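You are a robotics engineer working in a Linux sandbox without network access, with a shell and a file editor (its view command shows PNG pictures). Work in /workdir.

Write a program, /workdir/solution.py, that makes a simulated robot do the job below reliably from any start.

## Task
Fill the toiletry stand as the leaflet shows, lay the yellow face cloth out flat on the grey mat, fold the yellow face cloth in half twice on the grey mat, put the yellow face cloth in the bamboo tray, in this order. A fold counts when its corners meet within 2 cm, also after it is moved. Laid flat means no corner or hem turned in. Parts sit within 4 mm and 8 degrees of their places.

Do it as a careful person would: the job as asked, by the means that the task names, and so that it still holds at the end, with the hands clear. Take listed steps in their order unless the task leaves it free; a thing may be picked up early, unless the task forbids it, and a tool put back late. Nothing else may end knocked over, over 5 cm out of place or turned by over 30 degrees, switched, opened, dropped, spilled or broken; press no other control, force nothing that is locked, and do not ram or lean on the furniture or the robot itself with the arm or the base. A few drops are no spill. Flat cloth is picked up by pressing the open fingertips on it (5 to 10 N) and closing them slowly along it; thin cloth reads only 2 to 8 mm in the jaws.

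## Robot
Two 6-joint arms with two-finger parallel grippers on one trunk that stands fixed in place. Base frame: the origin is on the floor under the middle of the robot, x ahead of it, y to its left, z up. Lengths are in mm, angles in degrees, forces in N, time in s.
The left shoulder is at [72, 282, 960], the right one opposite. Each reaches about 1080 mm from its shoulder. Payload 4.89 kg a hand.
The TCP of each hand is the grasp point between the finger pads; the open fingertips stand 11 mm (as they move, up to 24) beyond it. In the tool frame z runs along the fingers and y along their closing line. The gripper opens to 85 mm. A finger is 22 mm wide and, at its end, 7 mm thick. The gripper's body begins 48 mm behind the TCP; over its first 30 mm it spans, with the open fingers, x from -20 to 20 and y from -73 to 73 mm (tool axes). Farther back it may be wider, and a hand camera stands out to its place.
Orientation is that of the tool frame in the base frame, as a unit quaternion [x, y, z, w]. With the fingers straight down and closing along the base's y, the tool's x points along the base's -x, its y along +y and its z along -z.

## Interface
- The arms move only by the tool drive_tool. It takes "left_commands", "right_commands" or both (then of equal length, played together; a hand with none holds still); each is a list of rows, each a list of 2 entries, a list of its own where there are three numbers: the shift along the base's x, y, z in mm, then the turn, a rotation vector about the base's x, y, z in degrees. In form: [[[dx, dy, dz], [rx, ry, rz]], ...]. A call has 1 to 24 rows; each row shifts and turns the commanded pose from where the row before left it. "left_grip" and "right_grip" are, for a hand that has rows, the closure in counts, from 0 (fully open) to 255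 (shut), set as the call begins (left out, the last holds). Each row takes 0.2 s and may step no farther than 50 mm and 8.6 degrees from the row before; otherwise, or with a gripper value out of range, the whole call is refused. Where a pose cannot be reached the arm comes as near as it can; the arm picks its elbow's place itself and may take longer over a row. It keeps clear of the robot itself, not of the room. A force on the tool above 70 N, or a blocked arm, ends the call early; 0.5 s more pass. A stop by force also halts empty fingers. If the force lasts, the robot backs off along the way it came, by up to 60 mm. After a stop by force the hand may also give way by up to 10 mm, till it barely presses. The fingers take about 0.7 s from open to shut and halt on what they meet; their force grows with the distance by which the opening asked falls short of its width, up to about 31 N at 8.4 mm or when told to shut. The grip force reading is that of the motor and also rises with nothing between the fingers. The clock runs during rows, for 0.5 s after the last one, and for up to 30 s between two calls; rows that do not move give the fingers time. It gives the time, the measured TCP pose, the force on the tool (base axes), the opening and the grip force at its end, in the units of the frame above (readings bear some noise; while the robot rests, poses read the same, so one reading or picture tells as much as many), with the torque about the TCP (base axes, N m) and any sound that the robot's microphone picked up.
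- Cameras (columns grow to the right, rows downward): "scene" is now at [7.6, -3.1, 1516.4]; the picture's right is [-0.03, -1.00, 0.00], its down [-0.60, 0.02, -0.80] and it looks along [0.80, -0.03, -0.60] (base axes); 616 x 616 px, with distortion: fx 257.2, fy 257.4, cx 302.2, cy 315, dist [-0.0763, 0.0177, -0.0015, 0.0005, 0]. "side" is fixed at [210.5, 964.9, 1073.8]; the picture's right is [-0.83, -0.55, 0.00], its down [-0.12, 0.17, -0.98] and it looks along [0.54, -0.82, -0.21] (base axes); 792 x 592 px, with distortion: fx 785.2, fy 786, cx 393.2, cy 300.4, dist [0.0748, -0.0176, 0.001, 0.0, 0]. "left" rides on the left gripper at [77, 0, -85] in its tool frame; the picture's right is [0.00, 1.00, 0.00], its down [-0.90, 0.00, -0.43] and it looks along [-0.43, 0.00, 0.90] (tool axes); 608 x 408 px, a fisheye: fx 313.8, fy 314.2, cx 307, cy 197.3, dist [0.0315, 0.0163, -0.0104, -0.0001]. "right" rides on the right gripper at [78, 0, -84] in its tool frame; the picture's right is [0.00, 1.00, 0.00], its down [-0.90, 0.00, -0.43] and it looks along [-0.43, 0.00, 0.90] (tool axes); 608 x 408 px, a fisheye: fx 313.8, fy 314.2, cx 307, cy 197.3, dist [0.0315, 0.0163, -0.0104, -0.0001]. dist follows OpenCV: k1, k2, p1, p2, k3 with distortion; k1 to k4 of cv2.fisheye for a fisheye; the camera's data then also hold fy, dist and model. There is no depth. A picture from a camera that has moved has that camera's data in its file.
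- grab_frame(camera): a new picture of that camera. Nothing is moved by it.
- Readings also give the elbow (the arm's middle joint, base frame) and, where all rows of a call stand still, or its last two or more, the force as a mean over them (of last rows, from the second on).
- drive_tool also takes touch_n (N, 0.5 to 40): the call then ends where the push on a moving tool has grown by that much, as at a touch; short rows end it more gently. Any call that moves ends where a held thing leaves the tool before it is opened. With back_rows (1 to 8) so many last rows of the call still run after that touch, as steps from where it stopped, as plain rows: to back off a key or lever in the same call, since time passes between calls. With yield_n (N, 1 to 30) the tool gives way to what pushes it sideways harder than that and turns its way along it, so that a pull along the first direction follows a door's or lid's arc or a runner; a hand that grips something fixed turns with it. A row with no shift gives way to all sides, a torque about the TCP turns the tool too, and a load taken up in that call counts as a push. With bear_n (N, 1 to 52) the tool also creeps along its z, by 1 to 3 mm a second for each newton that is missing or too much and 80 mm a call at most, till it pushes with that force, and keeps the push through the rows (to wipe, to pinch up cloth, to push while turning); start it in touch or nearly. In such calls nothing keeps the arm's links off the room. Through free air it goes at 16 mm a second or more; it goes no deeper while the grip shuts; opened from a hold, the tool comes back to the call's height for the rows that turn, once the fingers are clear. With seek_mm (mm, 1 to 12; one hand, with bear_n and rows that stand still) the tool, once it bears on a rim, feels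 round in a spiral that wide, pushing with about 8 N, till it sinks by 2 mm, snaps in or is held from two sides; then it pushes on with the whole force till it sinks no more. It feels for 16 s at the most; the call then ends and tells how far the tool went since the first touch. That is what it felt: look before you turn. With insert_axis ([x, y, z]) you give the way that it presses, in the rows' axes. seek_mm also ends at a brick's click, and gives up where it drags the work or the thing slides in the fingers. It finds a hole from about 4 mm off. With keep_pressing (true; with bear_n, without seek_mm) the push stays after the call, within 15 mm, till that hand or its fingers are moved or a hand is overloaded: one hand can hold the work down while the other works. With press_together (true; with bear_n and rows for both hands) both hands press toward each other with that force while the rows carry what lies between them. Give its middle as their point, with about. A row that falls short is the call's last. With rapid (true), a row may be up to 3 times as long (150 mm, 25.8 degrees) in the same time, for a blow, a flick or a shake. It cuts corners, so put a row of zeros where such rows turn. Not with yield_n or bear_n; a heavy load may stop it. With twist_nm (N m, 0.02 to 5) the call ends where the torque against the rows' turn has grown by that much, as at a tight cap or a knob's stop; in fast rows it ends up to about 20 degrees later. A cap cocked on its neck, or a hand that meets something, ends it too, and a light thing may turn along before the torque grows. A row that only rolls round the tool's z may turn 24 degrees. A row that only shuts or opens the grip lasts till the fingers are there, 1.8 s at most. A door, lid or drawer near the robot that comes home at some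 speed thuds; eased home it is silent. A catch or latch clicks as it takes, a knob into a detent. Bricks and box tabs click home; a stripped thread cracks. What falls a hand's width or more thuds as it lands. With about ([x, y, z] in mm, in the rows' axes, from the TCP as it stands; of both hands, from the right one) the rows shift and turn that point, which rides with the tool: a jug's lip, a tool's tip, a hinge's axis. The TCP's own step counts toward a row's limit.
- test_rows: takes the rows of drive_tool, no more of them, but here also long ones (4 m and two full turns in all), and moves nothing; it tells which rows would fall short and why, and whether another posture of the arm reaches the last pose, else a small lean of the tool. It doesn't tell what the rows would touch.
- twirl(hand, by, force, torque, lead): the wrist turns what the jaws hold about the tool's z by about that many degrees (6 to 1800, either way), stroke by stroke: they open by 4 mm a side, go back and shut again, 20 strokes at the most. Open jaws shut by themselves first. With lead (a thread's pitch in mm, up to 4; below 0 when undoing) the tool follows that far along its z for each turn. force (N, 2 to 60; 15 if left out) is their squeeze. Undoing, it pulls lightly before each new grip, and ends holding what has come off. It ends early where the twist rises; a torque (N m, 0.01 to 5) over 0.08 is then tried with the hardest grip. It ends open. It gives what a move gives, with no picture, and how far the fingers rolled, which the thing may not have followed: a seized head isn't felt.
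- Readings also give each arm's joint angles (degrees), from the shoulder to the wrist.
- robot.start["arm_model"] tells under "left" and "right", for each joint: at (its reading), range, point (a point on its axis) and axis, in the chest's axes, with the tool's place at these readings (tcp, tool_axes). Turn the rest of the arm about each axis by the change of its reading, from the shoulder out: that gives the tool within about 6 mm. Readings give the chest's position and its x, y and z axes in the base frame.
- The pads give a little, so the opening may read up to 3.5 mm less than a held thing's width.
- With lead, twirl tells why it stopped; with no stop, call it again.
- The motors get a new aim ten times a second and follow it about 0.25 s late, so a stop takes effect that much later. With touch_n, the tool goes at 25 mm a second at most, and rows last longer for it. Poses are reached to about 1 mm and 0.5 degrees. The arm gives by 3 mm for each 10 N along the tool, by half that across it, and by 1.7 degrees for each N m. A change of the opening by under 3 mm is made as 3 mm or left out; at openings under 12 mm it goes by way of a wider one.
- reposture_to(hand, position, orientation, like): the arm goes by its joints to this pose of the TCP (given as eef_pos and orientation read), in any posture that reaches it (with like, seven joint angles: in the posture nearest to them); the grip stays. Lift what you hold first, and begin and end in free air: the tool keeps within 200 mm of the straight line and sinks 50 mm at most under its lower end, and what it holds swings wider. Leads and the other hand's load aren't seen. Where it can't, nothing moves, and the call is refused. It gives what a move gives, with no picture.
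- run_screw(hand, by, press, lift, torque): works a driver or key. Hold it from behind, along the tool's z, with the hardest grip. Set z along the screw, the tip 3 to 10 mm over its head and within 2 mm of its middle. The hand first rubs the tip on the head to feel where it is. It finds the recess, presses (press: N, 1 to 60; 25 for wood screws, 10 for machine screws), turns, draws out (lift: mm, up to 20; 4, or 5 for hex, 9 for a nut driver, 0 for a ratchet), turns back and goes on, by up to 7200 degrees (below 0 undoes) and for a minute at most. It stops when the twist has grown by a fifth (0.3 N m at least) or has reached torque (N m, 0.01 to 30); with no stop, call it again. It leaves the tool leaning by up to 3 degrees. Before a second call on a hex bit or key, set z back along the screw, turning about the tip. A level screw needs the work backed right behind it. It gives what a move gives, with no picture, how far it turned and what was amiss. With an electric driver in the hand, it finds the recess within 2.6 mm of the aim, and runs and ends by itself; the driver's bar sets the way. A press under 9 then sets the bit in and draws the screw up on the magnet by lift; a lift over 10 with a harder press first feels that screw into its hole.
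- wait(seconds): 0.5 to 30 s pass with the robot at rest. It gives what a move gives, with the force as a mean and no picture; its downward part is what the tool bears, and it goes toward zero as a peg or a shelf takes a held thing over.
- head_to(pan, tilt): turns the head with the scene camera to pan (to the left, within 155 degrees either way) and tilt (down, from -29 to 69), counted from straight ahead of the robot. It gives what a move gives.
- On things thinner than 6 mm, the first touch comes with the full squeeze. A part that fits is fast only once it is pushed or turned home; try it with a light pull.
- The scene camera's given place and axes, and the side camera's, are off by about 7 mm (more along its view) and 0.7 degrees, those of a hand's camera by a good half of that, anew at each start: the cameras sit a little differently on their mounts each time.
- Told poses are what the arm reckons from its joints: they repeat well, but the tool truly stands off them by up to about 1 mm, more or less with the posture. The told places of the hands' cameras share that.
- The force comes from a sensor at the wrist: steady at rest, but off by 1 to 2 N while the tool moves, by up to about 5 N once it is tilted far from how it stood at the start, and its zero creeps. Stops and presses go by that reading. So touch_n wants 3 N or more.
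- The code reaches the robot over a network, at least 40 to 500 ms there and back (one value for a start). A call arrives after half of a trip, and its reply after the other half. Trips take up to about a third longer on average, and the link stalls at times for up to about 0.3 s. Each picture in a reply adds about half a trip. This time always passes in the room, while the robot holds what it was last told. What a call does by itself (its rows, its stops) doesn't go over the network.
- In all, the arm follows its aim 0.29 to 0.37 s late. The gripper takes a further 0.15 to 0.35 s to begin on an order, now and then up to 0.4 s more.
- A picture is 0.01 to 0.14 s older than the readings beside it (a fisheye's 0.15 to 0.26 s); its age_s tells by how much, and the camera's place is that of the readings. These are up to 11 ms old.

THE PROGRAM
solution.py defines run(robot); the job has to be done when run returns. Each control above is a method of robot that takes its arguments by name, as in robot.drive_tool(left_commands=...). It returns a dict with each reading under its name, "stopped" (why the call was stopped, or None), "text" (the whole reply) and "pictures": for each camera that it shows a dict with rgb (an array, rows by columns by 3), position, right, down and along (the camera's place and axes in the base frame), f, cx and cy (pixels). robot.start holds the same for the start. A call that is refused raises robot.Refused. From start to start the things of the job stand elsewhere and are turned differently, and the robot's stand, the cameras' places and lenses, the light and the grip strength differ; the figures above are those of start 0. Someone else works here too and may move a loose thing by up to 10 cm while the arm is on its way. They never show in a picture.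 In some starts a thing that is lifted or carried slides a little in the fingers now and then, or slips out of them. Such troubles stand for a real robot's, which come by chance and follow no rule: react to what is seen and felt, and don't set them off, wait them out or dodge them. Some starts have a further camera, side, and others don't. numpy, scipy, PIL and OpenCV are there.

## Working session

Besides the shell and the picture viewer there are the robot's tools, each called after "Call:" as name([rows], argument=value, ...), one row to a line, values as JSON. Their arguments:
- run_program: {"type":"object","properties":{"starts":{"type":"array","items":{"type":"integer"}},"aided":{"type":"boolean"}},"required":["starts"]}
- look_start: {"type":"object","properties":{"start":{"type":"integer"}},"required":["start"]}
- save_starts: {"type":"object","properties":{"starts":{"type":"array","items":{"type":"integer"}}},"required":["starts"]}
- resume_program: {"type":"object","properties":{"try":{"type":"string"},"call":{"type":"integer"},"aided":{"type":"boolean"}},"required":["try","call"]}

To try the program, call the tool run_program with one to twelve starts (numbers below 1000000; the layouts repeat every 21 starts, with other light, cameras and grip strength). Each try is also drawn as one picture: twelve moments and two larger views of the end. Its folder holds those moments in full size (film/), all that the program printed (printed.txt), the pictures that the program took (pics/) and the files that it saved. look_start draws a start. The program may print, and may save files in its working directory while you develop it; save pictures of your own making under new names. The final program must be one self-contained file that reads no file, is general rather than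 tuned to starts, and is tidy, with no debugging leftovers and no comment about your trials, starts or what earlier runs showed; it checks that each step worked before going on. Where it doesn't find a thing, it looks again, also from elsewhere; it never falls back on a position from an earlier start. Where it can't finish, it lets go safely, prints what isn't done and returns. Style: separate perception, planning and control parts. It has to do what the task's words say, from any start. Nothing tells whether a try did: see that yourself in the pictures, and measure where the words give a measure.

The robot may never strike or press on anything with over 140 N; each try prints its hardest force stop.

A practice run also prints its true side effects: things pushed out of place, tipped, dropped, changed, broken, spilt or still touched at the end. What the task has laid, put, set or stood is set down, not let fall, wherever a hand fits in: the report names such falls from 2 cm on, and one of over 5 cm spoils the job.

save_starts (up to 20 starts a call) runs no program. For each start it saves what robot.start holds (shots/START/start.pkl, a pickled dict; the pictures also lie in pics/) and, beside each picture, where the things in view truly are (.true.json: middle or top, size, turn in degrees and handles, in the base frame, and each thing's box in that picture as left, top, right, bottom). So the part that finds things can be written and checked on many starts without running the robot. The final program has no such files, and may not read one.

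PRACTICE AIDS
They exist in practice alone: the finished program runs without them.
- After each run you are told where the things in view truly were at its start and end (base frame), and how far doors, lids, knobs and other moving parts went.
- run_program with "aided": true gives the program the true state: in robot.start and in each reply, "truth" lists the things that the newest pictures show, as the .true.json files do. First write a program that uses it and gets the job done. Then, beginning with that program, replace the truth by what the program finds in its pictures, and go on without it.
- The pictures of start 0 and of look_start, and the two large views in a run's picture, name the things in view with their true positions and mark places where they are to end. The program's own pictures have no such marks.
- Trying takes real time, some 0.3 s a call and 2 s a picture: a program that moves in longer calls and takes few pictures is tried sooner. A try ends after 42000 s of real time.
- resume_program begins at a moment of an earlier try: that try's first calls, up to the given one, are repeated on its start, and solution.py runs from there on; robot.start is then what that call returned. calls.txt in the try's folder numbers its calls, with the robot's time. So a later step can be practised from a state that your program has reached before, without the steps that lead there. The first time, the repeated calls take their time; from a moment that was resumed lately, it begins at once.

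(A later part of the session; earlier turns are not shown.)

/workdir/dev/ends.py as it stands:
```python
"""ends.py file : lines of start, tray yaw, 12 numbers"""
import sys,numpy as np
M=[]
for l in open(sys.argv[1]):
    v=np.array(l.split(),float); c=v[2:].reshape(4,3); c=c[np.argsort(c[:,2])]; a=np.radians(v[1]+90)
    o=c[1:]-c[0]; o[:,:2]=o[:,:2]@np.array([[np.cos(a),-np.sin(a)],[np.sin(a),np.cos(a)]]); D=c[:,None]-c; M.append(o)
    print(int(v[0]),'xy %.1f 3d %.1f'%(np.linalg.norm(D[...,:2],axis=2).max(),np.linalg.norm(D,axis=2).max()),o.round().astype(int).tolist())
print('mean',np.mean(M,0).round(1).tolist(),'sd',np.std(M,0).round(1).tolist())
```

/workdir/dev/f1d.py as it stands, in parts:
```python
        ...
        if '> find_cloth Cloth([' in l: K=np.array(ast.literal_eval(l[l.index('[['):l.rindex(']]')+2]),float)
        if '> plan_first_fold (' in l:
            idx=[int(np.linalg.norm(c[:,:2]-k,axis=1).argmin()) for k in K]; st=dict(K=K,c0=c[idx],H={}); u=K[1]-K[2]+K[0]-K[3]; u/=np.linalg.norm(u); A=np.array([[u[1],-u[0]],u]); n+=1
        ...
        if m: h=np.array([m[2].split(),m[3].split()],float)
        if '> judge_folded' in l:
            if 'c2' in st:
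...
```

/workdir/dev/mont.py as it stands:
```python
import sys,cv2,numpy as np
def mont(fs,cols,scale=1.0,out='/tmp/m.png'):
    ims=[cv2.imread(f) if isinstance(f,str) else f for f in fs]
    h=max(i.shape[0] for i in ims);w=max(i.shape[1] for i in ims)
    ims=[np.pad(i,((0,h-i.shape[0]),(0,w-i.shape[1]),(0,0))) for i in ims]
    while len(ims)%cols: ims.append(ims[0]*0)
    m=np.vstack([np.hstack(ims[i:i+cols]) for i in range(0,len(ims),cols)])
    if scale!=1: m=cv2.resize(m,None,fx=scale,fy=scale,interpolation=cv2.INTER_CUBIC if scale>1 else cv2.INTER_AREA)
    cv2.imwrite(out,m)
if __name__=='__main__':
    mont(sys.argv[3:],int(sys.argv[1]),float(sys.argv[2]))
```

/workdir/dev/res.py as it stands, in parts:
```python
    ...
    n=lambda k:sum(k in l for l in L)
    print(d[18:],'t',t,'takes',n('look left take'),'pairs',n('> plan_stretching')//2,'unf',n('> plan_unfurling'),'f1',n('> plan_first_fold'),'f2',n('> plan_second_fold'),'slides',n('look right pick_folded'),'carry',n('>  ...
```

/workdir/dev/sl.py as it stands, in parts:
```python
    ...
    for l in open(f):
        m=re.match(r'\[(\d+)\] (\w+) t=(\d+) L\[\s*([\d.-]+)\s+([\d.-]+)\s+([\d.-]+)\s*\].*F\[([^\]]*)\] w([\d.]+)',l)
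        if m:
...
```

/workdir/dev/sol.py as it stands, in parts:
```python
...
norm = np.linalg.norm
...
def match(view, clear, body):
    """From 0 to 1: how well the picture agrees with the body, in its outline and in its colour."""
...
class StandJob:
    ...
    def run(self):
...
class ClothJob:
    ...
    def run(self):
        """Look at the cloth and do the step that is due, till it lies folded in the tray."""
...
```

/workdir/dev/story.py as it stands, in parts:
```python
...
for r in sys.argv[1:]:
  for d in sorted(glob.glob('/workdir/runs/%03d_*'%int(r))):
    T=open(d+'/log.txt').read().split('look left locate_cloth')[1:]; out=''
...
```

```bash
cd /workdir/dev; cat > e090.txt <<'E'
125 -97 635 -475 761 637 -460 768 637 -468 749 638 -470 755
126 -89 672 -378 776 667 -390 760 669 -390 754 667 -374 749
127 -83 670 -484 772 671 -498 759 672 -492 754 667 -484 750
128 -90 641 -390 774 641 -402 760 643 -401 754 638 -388 750
129 -84 672 -397 761 671 -386 767 672 -385 749 672 -396 755
130 -81 666 -388 776 665 -402 759 665 -399 754 661 -391 749
131 -85 661 -475 774 661 -488 758 666 -488 754 661 -472 749
132 -93 640 -384 769 637 -398 759 641 -396 754 642 -385 749
133 -87 647 -432 760 655 -433 756 656 -425 749 646 -419 771
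134 -88 649 -398 749 643 -391 775 645 -406 756 658 -407 753
135 -91 629 -516 773 631 -531 759 632 -526 754 630 -516 749
E
python3 ends.py e090.txt; ls ../runs/090_start124/pics | tr '\n' ' '; cut -c1-160 ../runs/090_start124/calls.txt | tail -32; cat pj.py; cat src/30_plan_parts.py; sed -n 40,100p src/40_control.py
```

```text
125 xy 15.1 3d 20.6 [[1, -2, 6], [-1, -7, 12], [-1, 8, 19]]
126 xy 16.1 3d 27.7 [[2, -16, 5], [0, -16, 11], [5, -4, 27]]
127 xy 14.6 3d 22.2 [[4, -9, 4], [2, -14, 9], [3, 0, 22]]
128 xy 14.3 3d 24.3 [[5, -13, 4], [3, -14, 10], [3, -2, 24]]
129 xy 12.0 3d 18.1 [[-1, -11, 6], [-1, -12, 12], [-1, -1, 18]]
130 xy 14.0 3d 27.6 [[3, -9, 5], [2, -11, 10], [5, 2, 27]]
131 xy 16.8 3d 25.2 [[4, -16, 5], [-1, -16, 9], [0, -3, 25]]
132 xy 14.3 3d 20.1 [[0, -11, 5], [-4, -13, 10], [-2, 1, 20]]
133 xy 16.6 3d 24.9 [[-1, -8, 7], [-9, -7, 11], [-10, 7, 22]]
134 xy 21.9 3d 31.1 [[9, -9, 4], [-4, -8, 7], [-6, 7, 26]]
135 xy 15.1 3d 24.0 [[2, -10, 5], [1, -15, 10], [-1, 0, 24]]
mean [[2.4, -10.3, 5.1], [-1.2, -12.1, 10.1], [-0.4, 1.3, 23.1]] sd [[2.8, 3.8, 0.9], [3.5, 3.3, 1.4], [4.3, 4.0, 3.0]]
000_left.json 000_left.png 000_right.json 000_right.png 000_scene.json 000_scene.png 000_side.json 000_side.png 004_left.json 004_left.png 006_left.json 006_left.png 009_left.json 009_left.png 011_left.json 011_left.png 014_left.json 014_left.png 016_left.json 016_left.png 019_left.json 019_left.png 025_right.json 025_right.png 027_right.json 027_right.png 030_right.json 030_right.png 033_right.json 033_right.png 035_right.json 035_right.png 038_right.json 038_right.png 044_left.json 044_left.png 046_left.json 046_left.png 049_left.json 049_left.png 051_left.json 051_left.png 057_left.json 057_left.png 059_left.json 059_left.png 062_left.json 062_left.png 064_left.json 064_left.png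 067_left.json 067_left.png 069_left.json 069_left.png 072_left.json 072_left.png 074_left.json 074_left.png 27 57.9 s grab_frame
28 61.2 s drive_tool
29 61.5 s grab_frame
30 67.5 s drive_tool
31 69.1 s drive_tool
32 73.9 s drive_tool
33 74.2 s grab_frame
34 77.8 s drive_tool
35 78.2 s grab_frame
36 82.6 s drive_tool
37 83.0 s grab_frame
38 86.1 s drive_tool
39 86.4 s grab_frame
40 87.8 s drive_tool
41 90.0 s drive_tool
42 94.3 s drive_tool
43 94.6 s grab_frame
44 97.5 s drive_tool
45 97.8 s grab_frame
46 100.8 s drive_tool
47 101.1 s grab_frame
48 104.1 s drive_tool
49 104.4 s grab_frame
50 107.5 s drive_tool
51 107.8 s grab_frame
52 110.9 s drive_tool
53 111.3 s grab_frame
54 114.5 s drive_tool
55 114.8 s grab_frame
56 119.9 s drive_tool
57 120.2 s grab_frame
58 123.7 s drive_tool
"""views from a run's pics/*.json (no spy log)"""
import json,glob,numpy as np,cv2
from scipy.spatial.transform import Rotation
def load(f,S,opening=85.,mount=np.zeros(8),white=np.ones(3),mat=None):
    p=json.load(open(f[:-4]+'.json')); p['rgb']=cv2.imread(f)[...,::-1]
    for k in('position','right','down','along'): p[k]=np.array(p[k])
    cam=np.array([[0,1,0],[-.903,0,-.43],[-.43,0,.903]]).T
    R=Rotation.from_matrix(np.transpose([p['right'],p['down'],p['along']])@np.linalg.inv(cam))
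    pos=p['position']-R.apply([77,0,-85])
    v=S.View(p,S.Pose.from_reading(pos,R.as_quat(),0),opening,mount,white,mat); v.file=f; return v
def calib(d,S):
    L=[f for f in sorted(glob.glob(d+'/pics/*_left.png'),key=lambda f:int(f.split('/')[-1].split('_')[0]))][1:]
    R=[f for f in sorted(glob.glob(d+'/pics/*_right.png'),key=lambda f:int(f.split('/')[-1].split('_')[0]))][1:]
    i=0
    while (mat:=S.find_mat(load(L[i],S))) is None: i+=1
    V={'left':[load(f,S) for f in L[i+1:i+7]],'right':[load(f,S) for f in R[:6]]}
    mat,mount=S.calibrate(V,mat); white={h:S.table_colour(V[h],mat) for h in V}
    return mat,mount,white,L[i+7:],R[6:]


# ======================================================================================================
# Planning
# ======================================================================================================

def hand_spheres(pose, opening):
    """Spheres that cover the fingers, the gripper and its camera: their middles and their radii."""
    half = opening / 2
    paired = [(0, half + 3, tip_length(opening) - 10, 11), (0, half + 8, -10, 14), (0, half + 14, -35, 20),
              (0, 53, -63, 22), (0, 25, -68, 22)]
    spheres = np.array(paired + [(x, -y, z, radius) for x, y, z, radius in paired]
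                       + [(0, 0, -105, 42), (0, 0, -150, 45), (83, 0, -98, 28), (-50, 0, -120, 28)])
    return pose.to_base(spheres[:, :3]), spheres[:, 3]


def clearance(pose, opening, bodies, boxes=()):
    """The narrowest gap between the hand and bodies, or boxes that are given by their tops."""
    middles, radii = hand_spheres(pose, opening)
    distances = [body.distance_to(middles) for body in bodies]
    distances += [np.hypot(np.maximum(box.outside_by(middles), 0), np.maximum(middles[:, 2] - box.z, 0))
                  for box in boxes]
    return min([np.inf] + [float((distance - radii).min()) for distance in distances])


def yaws_closing_along(direction, liked):
    """The yaws at which the fingers close along a direction, the nearest to the liked one first."""
    return sorted(wrap(bearing(direction) - 90, 180) + np.array([-180, 0, 180]), key=lambda yaw: abs(yaw - liked))


def walls_of(tray):
    return [Rect(tray.to_base(normal * (tray.size - TRAY_WALL) / 2), tray.yaw,
                 np.where(normal, TRAY_WALL, tray.size), tray.z) for normal in SQUARE_NORMALS]


# ------------------------------------------------------------------------------------------------------
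# Taking and placing the parts
# ------------------------------------------------------------------------------------------------------

AMPLE_CLEARANCE = 14.0
CARRY_MARGIN = 24.0


@dataclass(frozen=True)
class Transfer:
    """How a part gets to its place: the hand's pose and opening as it takes it, and its yaw as it lets go."""
    grasp: Pose
    opening: float
    place_yaw: float


def grasp_pose(body, yaw, lean):
    """The pose that takes an upright part, leaning about the closing line only."""
    part = body.part
    pose = Pose(body.foot + UP * (part.tip_height + 11 * np.sin(np.radians(abs(lean)))), yaw, lean * heading(yaw))
    along, tips = pose.axes[:, 2], tip_length(2 * part.radius)
    return pose.moved(at_height(along * min(tips, part.height / 5), 0) - along * tips)


def release_opening(part):
    return 2 * part.radius + 14


def placing_pose(pose, body, foot, yaw):
    """The pose in which a hand that holds the body has its foot at a place, after turning it about the vertical."""
    turn = heading(yaw - pose.yaw)
    turned = Pose(pose.pos, yaw, pose.lean[0] * turn + pose.lean[1] * left_of(turn))
    return turned.moved(foot - body.carried(pose, turned).foot)


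def plan_transfer(hand, body, goal, others, stand, liked_turn):
    """The way to take a part and to set it in its place that best keeps the hand clear of all else.
    Where there is room, the hand takes it turned by the liked angle from the arm's direction."""
    def best(place, lean, openings, boxes, liked=0):
        """(merit, pose, opening) of the best grasp of a part at a place."""
        options = []
        for turn, opening in product(range(-105, 106, 15), openings):
            pose = grasp_pose(place, bearing(outward_from(hand, place.foot)) + turn, lean)
            if wrist_span(hand, pose.up(100)) < LONGEST_SPAN - 5:
                gap = min(clearance(pose, opening, others, boxes), AMPLE_CLEARANCE)
                options.append((gap - 0.06 * abs(turn - liked) - 0.25 * (openings[0] - opening), pose, opening))
        return max(options, key=lambda option: option[0], default=None)

    openings = [min(FULL_OPENING, 2 * body.part.radius + spare) for spare in (26, 14)]
    transfers = []
    for lean in range(0, 41, 4):
        take = best(body, lean, openings, [stand], liked_turn)
        place = best(goal, lean, [release_opening(body.part)], [])
        if take and place:
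            transfers.append((take[0] + place[0] - 0.2 * lean, Transfer(take[1], take[2], place[1].yaw)))
    if not transfers:
        raise Trouble(f"the {body.part.name} is out of reach")
    return max(transfers, key=lambda option: option[0])[1]


def fallen_grasps(hand, body, toward_top, opening, table_z):
    """Poses within reach that take a lying or leaning part across its middle, and how awkward they are."""
    tips = tip_length(2 * body.part.radius)
    for yaw, lean, roll in product(yaws_closing_along(left_of(toward_top), 0), range(-30, 51, 10), (0, -12, 12, -22, 22)):
        pose = Pose(body.middle, yaw, -lean * toward_top).turned(Rotation.from_rotvec(roll * body.axis, degrees=True))
        pose = pose.moved((10 - tips) * pose.axes[:, 2])
        lowest = pose.to_base(list(product((-11, 11), (-opening / 2 - 5, opening / 2 + 5), [tips])))[:, 2].min()
        pose = pose.up(max(0, table_z + 1 - lowest))
        if yaw_is_possible(hand, pose.pos, pose.yaw) and wrist_span(hand, pose.up(60)) < LONGEST_SPAN:
            yield pose, 0.4 * abs(roll) + 0.1 * abs(lean)


def plan_righting(hand, body, spot, others, stand):
    """How to take a part that is not upright and to set it down at a free spot: upright if the hand can turn it
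    so far, else on its side with its foot away from the robot. Gives the grasp, the opening and the last pose."""
    opening, options = min(FULL_OPENING, 2 * body.part.radius + 22), []
    table = Rect(spot[:2], 0.0, np.array([2000.0, 2000.0]), stand.z - STAND_HEIGHT - 4)
    toward_top = -outward_from(hand, body.foot) if body.tilt > UPSIDE_DOWN else unit(body.axis[:2])
    hinge, outward = at_height(-left_of(toward_top), 0), outward_from(hand, spot)
    for grasp, awkwardness in fallen_grasps(hand, body, toward_top, opening, stand.z - STAND_HEIGHT):
        merit = min(clearance(grasp, opening, others, [stand, table]), 4) * 3 - awkwardness
        for tilt, turn in product((0, 90), range(-180, 180, 30)):
            pose = grasp.turned(Rotation.from_rotvec(turn * UP, degrees=True)
                                * Rotation.from_rotvec((body.tilt - tilt) * hinge, degrees=True))
            held = body.carried(grasp, pose)
            pose = pose.moved(spot - at_height(held.middle, held.solids[0][:, 2].min()))
            if (norm(pose.lean) < 62 and yaw_is_possible(hand, spot, pose.yaw)
                    and wrist_span(hand, pose.up(150)) < LONGEST_SPAN
                    and clearance(pose, opening, others, [stand, table]) > 2):
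                worth = -40 - 10 * held.axis[:2] @ outward if tilt else (pose.lean @ outward - 2 * norm(pose.lean)) / 10
                options.append((merit + worth - abs(turn) / 60, grasp, pose))
    if not options:
        raise Trouble(f"the {body.part.name} has fallen where the hand cannot take it")
    _, grasp, pose = max(options, key=lambda option: option[0])
    return grasp, opening, pose


def carry_height(pose, body, halts, others, stand):
    """How high the foot of a held part has to be for it and the hand to pass all else. A halt is a place and a yaw."""
    radius = body.part.radius
    poses = [placing_pose(pose, body, at_height(place, stand.z + CARRY_MARGIN), yaw) for place, yaw in halts]
    poses = [a.toward(b, share) for a, b in zip(poses, poses[1:]) for share in np.linspace(0, 1, 25)]
    feet = np.array([body.carried(pose, step).foot[:2] for step in poses])
    tops = [other.top for other in others
            if norm(feet - other.middle[:2], axis=1).min() < radius + other.part.radius + 18
            or min(clearance(step, 2 * radius, [other]) for step in poses) < 8]
    return max([stand.z] + tops) + CARRY_MARGIN


def plan_part_way(pose, body, goal, yaw, others, stand):
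    """Where a carried part's foot halts: lifted, just over the stand's side, and over the goal.
    It comes in square to the stand, so that it need not go over the parts in there. A part that slides down
    on the way is seen at the second halt, before it can push the stand far."""
    side = np.copysign(STAND_SIZE[1] / 2 + body.part.radius - 8, stand.to_local(body.foot)[1])
    places = np.array([body.foot[:2], goal.foot[:2] + side * stand.axes[1], goal.foot[:2]])
    return at_height(places, carry_height(pose, body, zip(places, (pose.yaw, yaw, yaw)), others, stand))


def tap_offsets():
    """Where to try a part on its hole, the likeliest first."""
    rings = [radius * heading(np.arange(count) * 360 / count + turn)
             for radius, count, turn in ((1.7, 4, 0), (2.6, 4, 45), (3.6, 8, 0))]
    return np.concatenate([[[0, 0]], *rings])
    def force(self, hand):
        return np.array(self.state[hand + "_ft_force"])

    def look(self, hand):
        picture = self.robot.grab_frame(camera=hand)["pictures"][hand]
        return View(picture, self.pose(hand), self.opening(hand), self.mount[hand], self.white[hand], self.mat)

    def _drive(self, rows, openings, options):
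        """Send the rows, in several calls if they are many. Gives why they were stopped, or None."""
        grips = {hand + "_grip": grip_counts(opening) for hand, opening in (openings or {}).items()}
        for first in range(0, len(next(iter(rows.values()))), LONGEST_CALL):
            commands = {hand + "_commands": rows[hand][first:first + LONGEST_CALL] for hand in rows}
            self.state = self.robot.drive_tool(**commands, **grips, **options)
            grips = {}
            if self.state["stopped"]:
                break
        return self.state["stopped"]

    def move(self, ways, openings=None, step=45.0, settle=0, **options):
        """Take hands through their lists of poses, in time with each other.
        Gives why they did not get to the end, or None."""
        rows, last = {hand: [] for hand in ways}, {hand: self.pose(hand) for hand in ways}
        for goals in zip(*ways.values()):
            count = max(int(norm(goal.pos - last[hand].pos) / step) + 1 for hand, goal in zip(ways, goals))
            while True:
                legs = {hand: rows_along(hand, last[hand], goal, count) for hand, goal in zip(ways, goals)}
                turn = max(norm(row[1]) for leg, _ in legs.values() for row in leg)
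                if turn <= LONGEST_TURN:
                    break
                count = int(count * turn / LONGEST_TURN) + 1
            for hand, (leg, end) in legs.items():
                rows[hand] += leg
                last[hand] = end
        stopped = self._drive({hand: rows[hand] + [STILL] * settle for hand in ways}, openings, options)
        if not stopped and any(norm(self.pose(hand).pos - last[hand].pos) > 12 for hand in ways):
            return "fell short"
        return stopped

    def go(self, hand, *poses, opening=None, **options):
        return self.move({hand: poses}, None if opening is None else {hand: opening}, **options)

    def set_opening(self, hands, opening, rows=1, **options):
        return self._drive({hand: [STILL] * rows for hand in hands}, {hand: opening for hand in hands}, options)

    def bear(self, hands, force, rows=3, **options):
        return self._drive({hand: [STILL] * rows for hand in hands}, None, dict(options, bear_n=force))

    def travel(self, goals, height, opening=None):
        """Take hands to poses: straight up to a height, across, and straight down; then let them come to rest."""
        ways = {}
        for hand, goal in goals.items():
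            start = self.pose(hand)
            level = height if norm(goal.pos[:2] - start.pos[:2]) > 15 or abs(goal.yaw - start.yaw) > 10 else 0
            ways[hand] = [pose.up(max(0, level - pose.pos[2])) for pose in (start, goal)] + [goal]
        return self.move(ways, None if opening is None else dict.fromkeys(goals, opening), settle=2)
```

View /workdir/runs/090_start124/film.png

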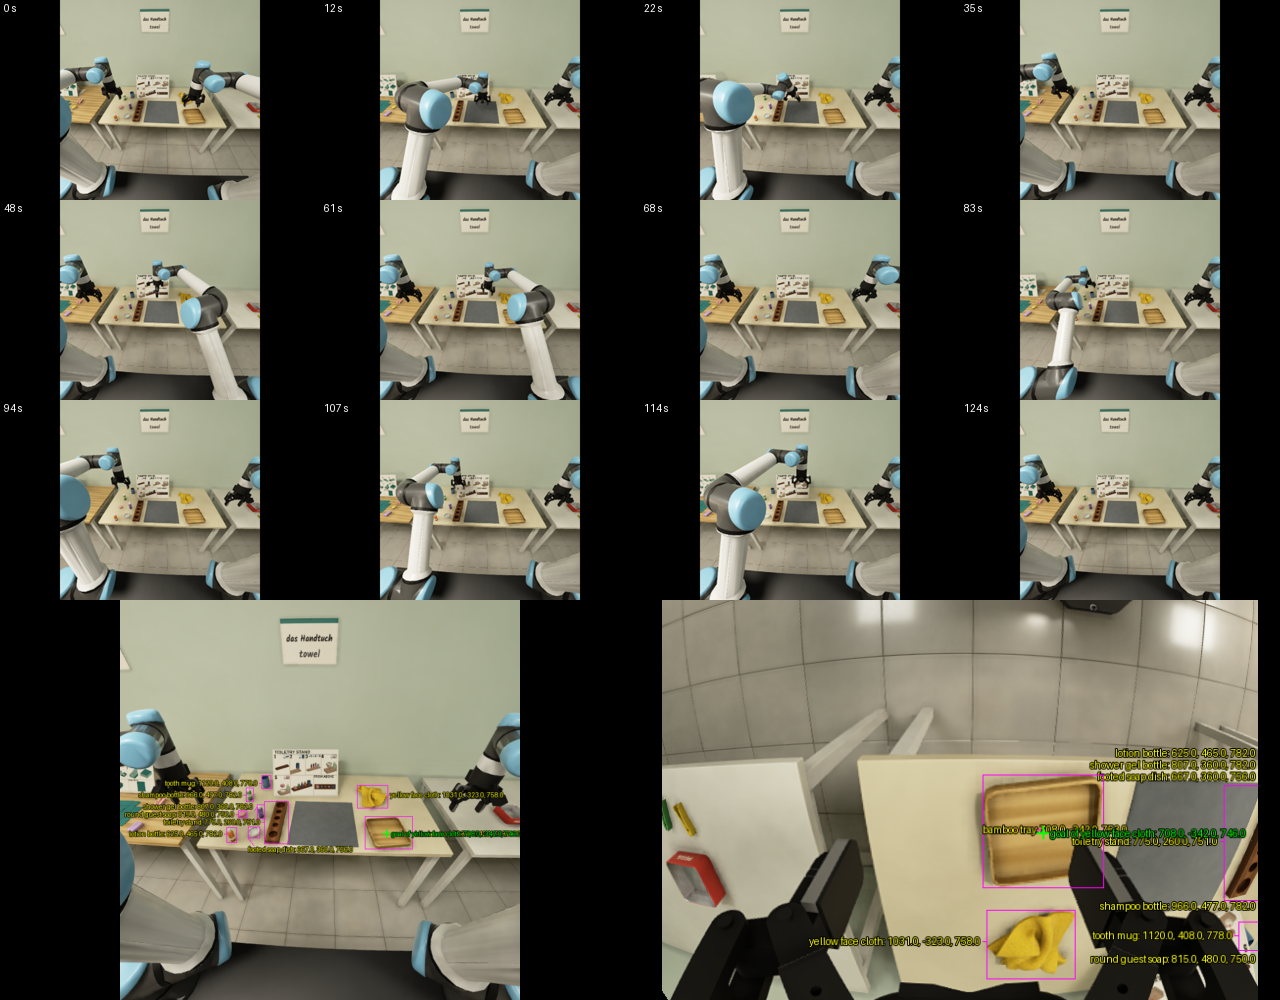

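```bash
cd /workdir/dev; ls ../runs | cut -c1-3 | uniq -c | tr '\n' ' '; df -h /workdir | tail -1; for r in $(ls ../runs | cut -c1-3 | uniq); do n=$(cat ../runs/${r}_*/log.txt 2>/dev/null | grep -c "plan_second_fold"); [ "$n" -gt 0 ] && echo -n "$r:$n "; done; echo; cat tops.py; cat tail_loop.py; cat tail_z.py; ls ../runs/090_start134/pics | grep png | sort -n | tail -8; python3 - <<'E'
import glob
from mont import mont
fs=sorted(glob.glob('/workdir/runs/090_start134/pics/*_right.png'),key=lambda f:int(f.split('/')[-1].split('_')[0]))[-7:]
mont([fs[0],fs[1],fs[3],fs[5],fs[6]],3,1.0)
E
```

```text
      1 003       1 004       1 005       8 006       4 007       6 008       1 009       1 010       1 011       1 012       1 013       1 014       1 015       1 016       1 017       1 018       1 019       1 020       8 021       8 022       6 023       1 024       1 025       1 026       6 027       1 028       1 029       1 030       1 031       1 032       1 033       1 034       1 035       1 036       1 037       1 038       1 039       1 040       1 041       1 042       1 043       1 044       1 045       1 046       1 047       8 048       6 049       1 050      12 051      12 052       1 053       1 054       1 055       1 056       1 057       1 058       1 059       1 060       1 061       1 062       1 063       1 064       1 065       1 066       1 067       1 068       1 069      12 070      12 071       1 072      12 073      12 074      12 075       1 076       1 077       1 078      12 079      12 080      12 082      12 089      12 090 /dev/vda        252G   12G   70G  15% /
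027:6 038:1 039:1 040:1 041:1 044:1 045:1 046:1 047:1 048:4 051:46 052:41 070:17 071:17 089:27 
import sys,glob,pickle; sys.path.insert(0,'/workdir/dev')
from lib0 import *
from mont import mont
cols=int(sys.argv[1]); sc=float(sys.argv[2]); ims=[]
for pat in sys.argv[3:]:
  for f in sorted(glob.glob(pat)):
    p,T=pickle.load(open(f,'rb'))
    m=[t for t in T or [] if t['name']=='grey mat']
    im=topview(p,m[0]['top'] if m else (785,0),truth=T,half=230)
    cv2.putText(im,f.split('_start')[1][:-4],(70,20),0,.55,(0,0,255),2)
    ims.append(im)
mont(ims,cols,sc)
import os
START=int(os.getcwd().split('start')[1]); COUNT=[0]
def close(self,hand,corner,inward,z): 
    self.arms.travel({hand:plan_close_look(corner,inward,z),OTHER[hand]:self.aside(OTHER[hand])},self.safe_height,FULL_OPENING); self.arms.look(hand)
_release=ClothJob.release
def fold(self, cloth, plan, opening):
    if plan is None:
        self.spread(cloth); return False
    pinch, ways = plan
    if not (self.pinch(pinch, cloth) and self.lead(ways, 20)):
        self.give_up_hold(); return False
    hands=list(ways)
    if len(hands)==2: COUNT[0]+=1
    v=(COUNT[0]+START)%2; print('VAR',v)
    if v==0: self.release(hands, opening)
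    else:
        self.arms.set_opening(hands, opening)
        self.arms.move({h:[self.arms.pose(h).moved(-10*self.arms.pose(h).axes[:,2])] for h in hands},step=10)
        self.release(hands, 46)
    return True
ClothJob.fold=fold
def run(robot):
    place = Workplace(Arms(robot))
    job = StandJob(place); job.search([])
    self = ClothJob(place, [], job.stand); self.locate_tray(); folds=0; m=self.mat
    while self.arms.state['t']<1500:
        cloth = self.locate_cloth(layers=2 ** folds)
        if folds == 2 and judge_folded(cloth, 2, 2):
            q=cloth.corners_from(-m.axes.sum(0)); close(self,'right',q[0],unit(q[2]-q[0]),m.z)
            if self.take_to_tray(cloth):
                c=find_cloth(self.arms.look('right'),self.tray.z-5); q=c.corners_from(-self.tray.axes.sum(0)); close(self,'right',q[0],unit(q[2]-q[0]),m.z)
                print('INTRAY',self.tray.to_local(spy.CUR.truth['yellow face cloth']['centre']).round())
                if self.arms.state['t']>1250: break
            folds = 0
        elif folds and judge_folded(cloth, 2, 1):
            q=cloth.corners; close(self,'left',q[1],unit(q[0]-q[1]),m.z); close(self,'right',q[2],unit(q[3]-q[2]),m.z)
            folds = 1 + self.fold(cloth, plan_second_fold(cloth, self.around), 30)
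        elif judge_flat(cloth, self.mat):
            self.shunned, self.stretchings = [], 0
            folds = int(self.fold(cloth, plan_first_fold(cloth, self.around), 25))
        else:
            folds = 0
            self.spread(cloth)
    print('Done')
P=dict(run='052_start48',steps='scp',slide='push',plean=0,gap=6,inset=16,dy=60,press=4,rise=0,pat=6,patd=25,patopen=0,pats=3,over=38,ls=60)
ORDER=None
def truth(): return np.array(spy.CUR.truth['yellow face cloth']['own_corners'])
def report(tag,cloth=None,inward=None):
    global ORDER
    c=truth()
    if ORDER is None: ORDER=np.argsort(c[:,2])
    c=c[ORDER]
    if cloth is not None:
        i=norm(cloth.corners-c[:,:2].mean(0),axis=1).argmin(); q=np.roll(cloth.corners,-i,0)
        inward=unit(unit(q[1]-q[0])+unit(q[2]-q[3])+unit(q[3]-q[0])+unit(q[2]-q[1]))
    A=heading(bearing(inward)+np.array([-45,45])); d=c-c[0]; d[:,:2]=d[:,:2]@A.T; D=c[:,None]-c[None]
    print('R %-9s xy %2.0f 3d %2.0f'%(tag,norm(D[...,:2],axis=2).max(),norm(D,axis=2).max()),d[1:].round().astype(int).tolist(),c[0].astype(int).tolist(),'b%.0f'%bearing(inward),'top',int(spy.CUR.truth['yellow face cloth']['top_z']),spy.short(cloth)[6:33] if cloth else '')
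    return inward
def run(robot):
    P.update(spy.variant())
    j=spy.resumed(globals(),robot,P['run']); a=j.arms; m=j.mat; S=P['steps']; around=j.around; edge=around.edge
    cloth=j.locate_cloth(4); inward=report('start',cloth); q=cloth.corners_from(-m.axes.sum(0)); middle=q.mean(0)
    turn=wrap(bearing(edge.inward)-bearing(middle-q[0]))
    if P['slide']=='push':
        way=plan_push(q,around); L=P['plean']; new=[]
        for p in way:
            tips=p.to_base([0,0,11]); n=Pose(tips,p.yaw,L*heading(p.yaw)); n=n.moved(tips-n.to_base([0,0,11])).up(11*np.sin(np.radians(L))).moved(at_height((P['gap']-6)*heading(p.yaw),0)); new.append(n)
        j.push(new); end=way[-1].pos[:2]-90*heading(way[-1].yaw)
    else:
        along=unit(q[2]-q[3]); c=(q[2]+q[3])/2-P['inset']*left_of(along); yaw=bearing(along)+90
        end=middle+(edge.overhang(middle)+norm(middle-q[0])-P['over'])*edge.inward+P['dy']*left_of(edge.inward)
        j.stand_aside(['left']); start=Pose(at_height(c,m.z+11+4),yaw)
        a.travel({'right':start.up(42)},j.safe_height,85); a.go('right',start,step=4,touch_n=P['press']); z=a.pose('right').pos[2]+P['rise']
        way=[Pose(at_height(middle+s*(end-middle)+norm(c-middle)*heading(bearing(c-middle)+s*turn),z),yaw+s*turn) for s in (0,.25,.5,.75,1)]
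        a.go('right',*way,step=7,settle=1); print('R F',a.force('right'),z); a.go('right',a.pose('right').up(60),step=20)
    cloth=find_cloth(j.view_from('right',Pose(at_height(end-[0,0],m.z+231))),m.z+10); report('slid',cloth)
    q=cloth.corners_from(-edge.inward); print('R overhang %.0f'%edge.overhang(q[0]))
    grip=plan_edge_grip(q,around)
    if 'c' not in S or grip is None: return
    inward=unit(q[2]-q[0]); ok=j.grip_at_edge(grip); report('grip %.1f'%a.opening('right'),inward=inward)
    if not ok: return
    tray=j.tray; lifting,laying=plan_carry(grip,tray,m)
    j.lead(lifting,20); j.lead(laying,16)
    a.set_opening(['right'],36); p=a.pose('right'); back=p.moved(-50*p.axes[:,2]); a.go('right',back,back.up(80),step=12)
    look=lambda:find_cloth(j.view_from("right",Pose(at_height(tray.centre-[50,0],tray.z+185))),tray.z-5)
    cloth=look(); inward=report('tray',cloth)
    if 'p' in S:
        a.state=robot.wait(seconds=20); cloth=look(); report('waited',cloth)
        for d in P['patd'] if isinstance(P['patd'],tuple) else [P['patd']]:
            q=cloth.corners_from(-inward); pose=Pose(at_height(q[0]+d*inward,tray.z-20+5+tip_length(P['patopen'])),bearing(inward))
            a.travel({'right':pose.up(45)},j.safe_height,P['patopen']); a.go('right',pose,step=4,touch_n=P['pat']); a.bear(['right'],P['pat'],rows=5*P['pats']); report('pressed',inward=inward)
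            a.go('right',a.pose('right').up(40),step=10); cloth=look(); report('pat%d'%d,cloth)
454_left.png
467_left.png
469_right.png
476_right.png
478_right.png
490_right.png
492_right.png
494_right.png
```

View /tmp/m.png

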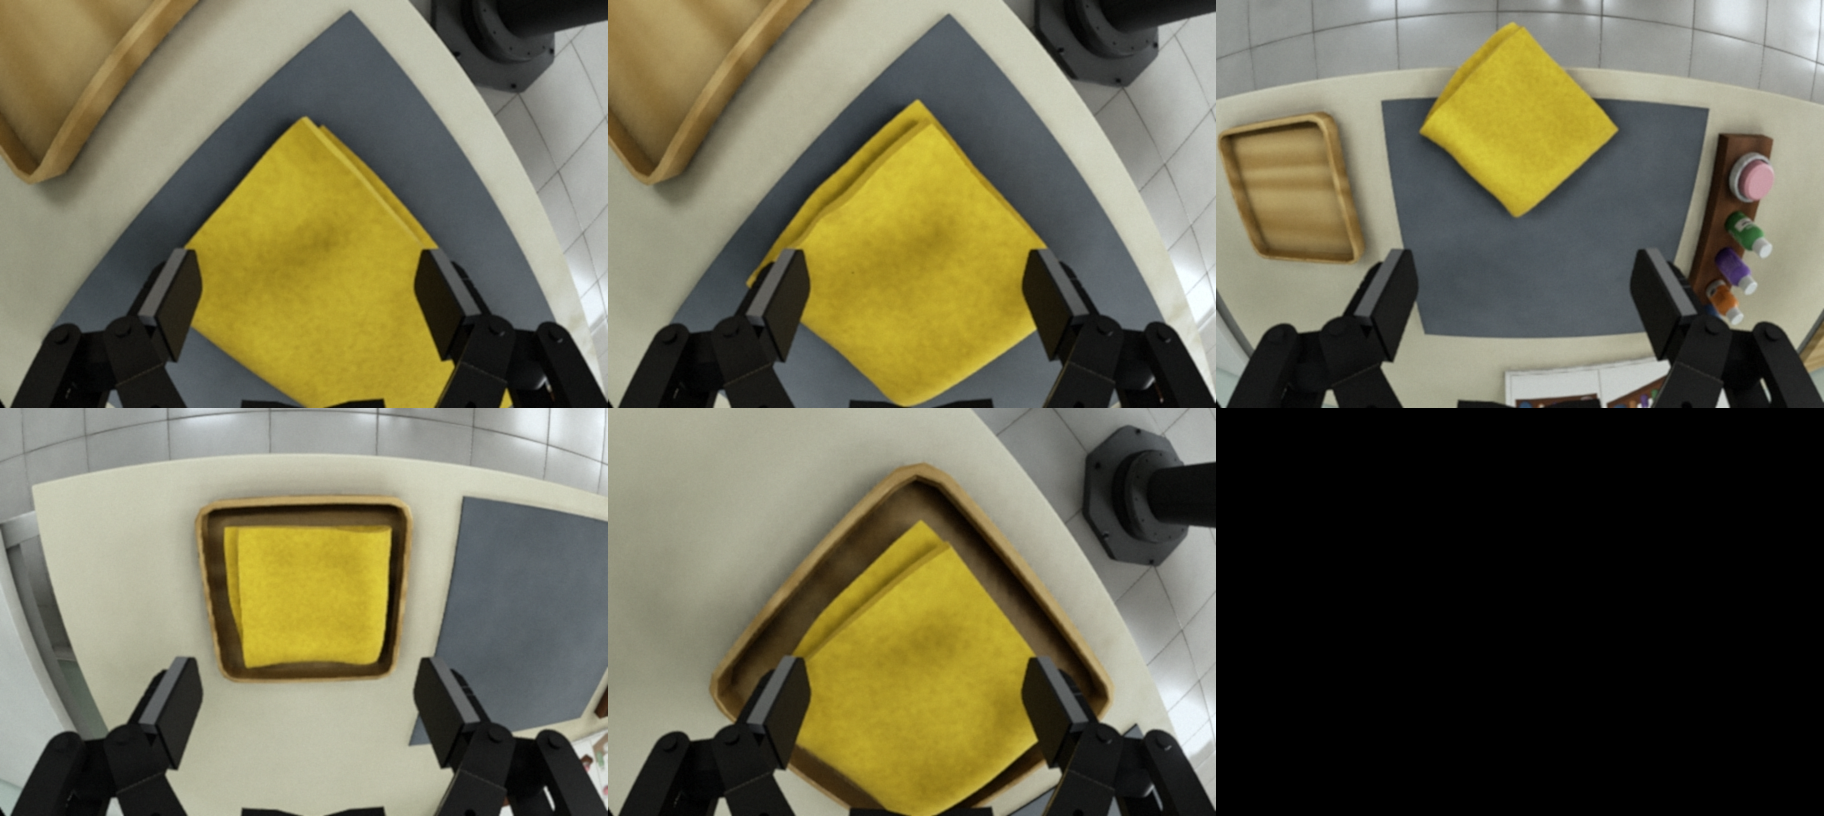

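```bash
cd /workdir/dev; cat > hist.py <<'E'
"""hist.py run... : per folding cycle, the history of each own corner and the heights"""
import sys,glob,re,numpy as np,ast
def cycles(runs):
  for r in runs:
    for d in sorted(glob.glob('/workdir/runs/%03d_*'%int(r))):
        c=None; H=['']*4; cur=None; t=0; stage=None; pend=None
        for l in open(d+'/log.txt'):
            if l.startswith('      C'): c=np.array(eval(l[8:l.rindex(']')+1]),float); top=float(l.split()[-1])
            m=re.match(r'\[(\d+)\] (\w+) t=(\d+)',l)
            if m: t=int(m[3]); n=int(m[1])
            if m and m[2]=='pinch' and 'touch_n' in l and c is not None:
                for p in re.findall(r'[LR]\[([-\d. ]+)\]',l):
                    p=np.array(p.split(),float); dd=np.linalg.norm(c[:,:2]-p[:2],axis=1)
                    if dd.min()<42: H[dd.argmin()]+=f'{t} '
            if '> plan_first_fold (' in l:
                o=[np.argmax(c[:,:2]@s) for s in ((-1,-1),(1,-1),(1,1),(-1,1))]
                cur=dict(run=d[14:],t=t,n=n,o=o,flat=c[o].copy(),H=[H[i] for i in o],top=top,face=(o[1]-o[0])%4)
                stage='half'
            if cur and '> plan_second_fold (' in l and stage=='half': cur['half']=c[cur['o']].copy(); stage='fold2'
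            if cur and '> judge_folded' in l and stage in('fold2','tray'):
                cur[stage]=c[cur['o']].copy()
                if stage=='fold2': yield cur
                stage='push' if stage=='fold2' else None
            if cur and '> plan_carry' in l and stage=='push': stage='tray'
if __name__=='__main__':
    for k in list(cycles(sys.argv[1:])):
        f=lambda s:(k[s][1:,2]-k[s][0,2]).astype(int).tolist() if s in k else ''
        print(k['run'],k['n'],'face',k['face'],'flat',(k['flat'][:,2]-746).astype(int).tolist(),'ago',[k['t']-int(h.split()[-1]) if h else None for h in k['H']],'half',(k['half'][:,2]-746).astype(int).tolist(),'f2',int(k['fold2'][0,2]-746),f('fold2'),'tray',f('tray'))
E
python3 hist.py 70 71 89 | sed 's/, /,/g'
```

```text
070_start57 296 face 1 flat [2,0,0,0] ago [97,26,26,None] half [1,10,13,0] f2 1 [4,9,17] tray 
070_start57 627 face 3 flat [0,0,1,0] ago [100,28,28,138] half [0,16,6,0] f2 0 [7,13,27] tray [8,14,28]
070_start57 757 face 3 flat [0,4,0,0] ago [101,29,29,306] half [0,8,17,0] f2 0 [5,10,21] tray [4,9,19]
070_start60 197 face 3 flat [0,0,0,0] ago [108,32,32,None] half [0,11,15,0] f2 0 [6,10,23] tray [5,8,21]
070_start61 379 face 3 flat [4,0,2,3] ago [34,123,34,244] half [3,9,14,2] f2 0 [5,10,19] tray 
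070_start61 530 face 3 flat [0,3,0,18] ago [111,33,33,157] half [0,7,9,5] f2 0 [3,8,23] tray [2,10,20]
070_start62 301 face 3 flat [0,3,3,0] ago [241,34,34,241] half [0,6,12,0] f2 0 [5,10,18] tray [4,9,23]
070_start64 211 face 1 flat [0,7,8,14] ago [63,30,30,63] half [0,3,8,10] f2 0 [3,15,14] tray [4,15,14]
070_start64 324 face 1 flat [5,0,4,4] ago [342,31,31,229] half [5,11,12,2] f2 1 [5,11,18] tray [4,10,17]
070_start66 208 face 3 flat [0,0,0,0] ago [106,32,32,None] half [0,6,15,0] f2 0 [6,8,23] tray [5,8,22]
070_start72 207 face 3 flat [0,0,2,0] ago [103,29,29,None] half [0,8,13,0] f2 0 [5,11,20] tray [5,11,19]
070_start75 197 face 3 flat [0,0,2,1] ago [120,36,36,None] half [0,8,13,0] f2 0 [6,11,21] tray [6,10,20]
070_start77 218 face 3 flat [0,0,0,0] ago [111,32,32,None] half [0,9,13,0] f2 0 [6,11,22] tray [6,11,21]
070_start78 383 face 1 flat [4,6,11,3] ago [62,29,29,62] half [0,6,4,2] f2 0 [5,19,20] tray [6,22,23]
070_start79 332 face 1 flat [1,9,0,0] ago [107,31,31,249] half [1,7,10,0] f2 0 [5,10,24] tray [5,9,20]
070_start80 208 face 3 flat [0,1,3,0] ago [108,31,31,None] half [0,8,12,0] f2 0 [5,11,24] tray [5,9,23]
070_start80 406 face 1 flat [3,1,0,13] ago [104,32,32,147] half [3,9,9,6] f2 0 [5,10,17] tray [4,8,17]
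071_start84 223 face 1 flat [0,7,7,19] ago [70,31,31,70] half [0,5,10,10] f2 0 [5,12,17] tray [5,14,17]
071_start86 222 face 3 flat [0,0,0,0] ago [133,30,30,None] half [0,9,15,0] f2 0 [6,11,18] tray 
071_start86 365 face 1 flat [5,0,0,7] ago [383,33,33,71] half [5,13,11,4] f2 2 [5,12,17] tray [7,13,19]
071_start88 210 face 3 flat [0,1,2,0] ago [107,30,30,None] half [3,8,11,0] f2 2 [4,10,20] tray [6,12,21]
071_start89 210 face 3 flat [0,1,0,0] ago [122,35,35,None] half [0,10,14,0] f2 0 [6,10,23] tray [18,25,36]
071_start90 224 face 1 flat [0,7,1,16] ago [66,27,27,66] half [0,6,8,12] f2 0 [6,11,9] tray 
071_start90 320 face 1 flat [2,0,4,0] ago [304,30,30,97] half [2,15,9,0] f2 1 [6,10,22] tray [6,10,21]
071_start91 210 face 3 flat [0,1,5,0] ago [114,33,33,None] half [0,8,13,0] f2 0 [6,11,23] tray [5,11,22]
071_start92 221 face 3 flat [0,0,1,4] ago [99,28,28,None] half [0,6,11,2] f2 0 [6,11,24] tray [6,12,19]
071_start92 393 face 1 flat [11,0,10,5] ago [100,31,31,69] half [2,11,10,4] f2 0 [6,11,20] tray [6,12,23]
071_start92 529 face 1 flat [2,0,0,0] ago [31,133,31,66] half [1,9,13,0] f2 0 [9,15,21] tray [8,15,23]
071_start94 219 face 3 flat [0,1,1,4] ago [107,31,31,None] half [0,6,11,0] f2 0 [6,9,23] tray 
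071_start94 402 face 1 flat [0,8,6,7] ago [73,32,32,73] half [0,13,7,5] f2 0 [8,14,18] tray [7,12,17]
071_start95 227 face 3 flat [0,4,2,0] ago [121,34,34,None] half [0,2,14,0] f2 0 [3,9,23] tray [4,11,20]
071_start97 221 face 3 flat [0,0,0,0] ago [134,32,32,None] half [0,7,10,0] f2 0 [6,11,26] tray [6,11,25]
071_start98 208 face 3 flat [0,1,1,0] ago [101,28,28,None] half [0,6,12,0] f2 0 [6,11,23] tray [4,9,20]
071_start99 212 face 3 flat [0,1,1,0] ago [104,32,32,71] half [0,7,15,0] f2 0 [5,11,22] tray [4,10,21]
089_start1015 227 face 3 flat [0,0,0,0] ago [101,30,30,None] half [0,8,13,0] f2 0 [5,10,26] tray [5,11,29]
089_start1028 308 face 3 flat [0,1,0,12] ago [104,32,32,142] half [0,15,9,5] f2 0 [6,10,22] tray [6,9,19]
089_start1028 605 face 3 flat [1,2,0,3] ago [297,30,30,297] half [0,10,15,2] f2 0 [6,7,17] tray [6,10,17]
089_start1028 732 face 1 flat [6,0,0,0] ago [106,28,28,321] half [3,10,12,0] f2 0 [6,12,20] tray [6,12,20]
089_start1031 224 face 1 flat [4,6,2,13] ago [65,26,26,65] half [0,6,14,8] f2 0 [6,11,16] tray [6,10,16]
089_start1045 225 face 1 flat [3,7,3,15] ago [66,30,30,66] half [0,4,12,8] f2 0 [4,9,16] tray [3,9,16]
089_start1049 492 face 3 flat [4,3,3,11] ago [62,26,26,62] half [4,14,8,3] f2 1 [6,14,21] tray [7,15,20]
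089_start1049 931 face 3 flat [0,0,0,0] ago [91,27,27,299] half [0,13,5,0] f2 0 [6,13,28] tray [6,13,26]
089_start1049 1048 face 1 flat [8,0,5,0] ago [592,30,30,73] half [6,13,12,0] f2 3 [6,10,19] tray [6,13,19]
089_start1049 1218 face 3 flat [0,1,5,0] ago [70,31,31,195] half [0,15,6,0] f2 0 [6,12,24] tray [6,12,21]
089_start1055 460 face 3 flat [2,1,0,0] ago [112,31,31,154] half [2,13,10,0] f2 0 [6,12,27] tray [6,12,25]
089_start1055 605 face 1 flat [0,7,0,12] ago [133,31,31,543] half [0,1,13,7] f2 0 [2,6,18] tray [0,7,16]
089_start1070 222 face 3 flat [0,0,0,0] ago [135,31,31,None] half [0,9,12,0] f2 0 [6,11,23] tray [6,12,21]
089_start1073 220 face 3 flat [0,0,0,0] ago [104,31,31,71] half [0,7,14,0] f2 0 [6,11,23] tray [5,11,20]
089_start1084 364 face 1 flat [10,0,0,3] ago [159,38,38,159] half [5,11,13,1] f2 1 [6,10,18] tray 
089_start1084 441 face 3 flat [2,0,0,0] ago [198,35,35,367] half [2,10,15,0] f2 1 [5,12,19] tray 
089_start1084 632 face 3 flat [0,3,1,0] ago [112,32,32,241] half [0,9,12,0] f2 0 [6,10,24] tray 
089_start1084 854 face 1 flat [1,0,1,7] ago [113,32,32,156] half [0,11,10,4] f2 0 [6,12,18] tray [6,11,18]
089_start1098 219 face 3 flat [0,0,8,0] ago [109,34,34,None] half [0,9,6,0] f2 0 [6,12,18] tray 
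089_start1098 384 face 1 flat [0,11,3,0] ago [69,31,31,262] half [0,12,9,0] f2 0 [6,11,24] tray [5,9,22]
089_start1103 233 face 1 flat [0,8,13,11] ago [62,25,25,62] half [0,6,7,2] f2 0 [6,15,15] tray [6,15,16]
089_start1103 356 face 1 flat [0,0,0,14] ago [100,28,28,375] half [0,12,11,9] f2 0 [7,13,18] tray [8,14,15]
089_start1103 478 face 1 flat [0,0,0,11] ago [93,27,27,683] half [0,11,11,9] f2 0 [5,11,17] tray [6,12,16]
089_start1103 649 face 1 flat [1,0,0,0] ago [91,29,29,165] half [1,10,11,0] f2 1 [5,11,18] tray [5,11,21]
089_start1133 211 face 3 flat [0,0,0,0] ago [113,32,32,None] half [0,9,14,0] f2 0 [6,11,18] tray [6,13,26]
089_start1133 360 face 1 flat [3,3,0,0] ago [102,28,28,145] half [1,6,12,0] f2 0 [5,10,24] tray [5,10,26]
089_start1133 507 face 3 flat [5,5,2,0] ago [66,31,31,66] half [0,4,18,0] f2 0 [4,9,19] tray [3,9,19]
```

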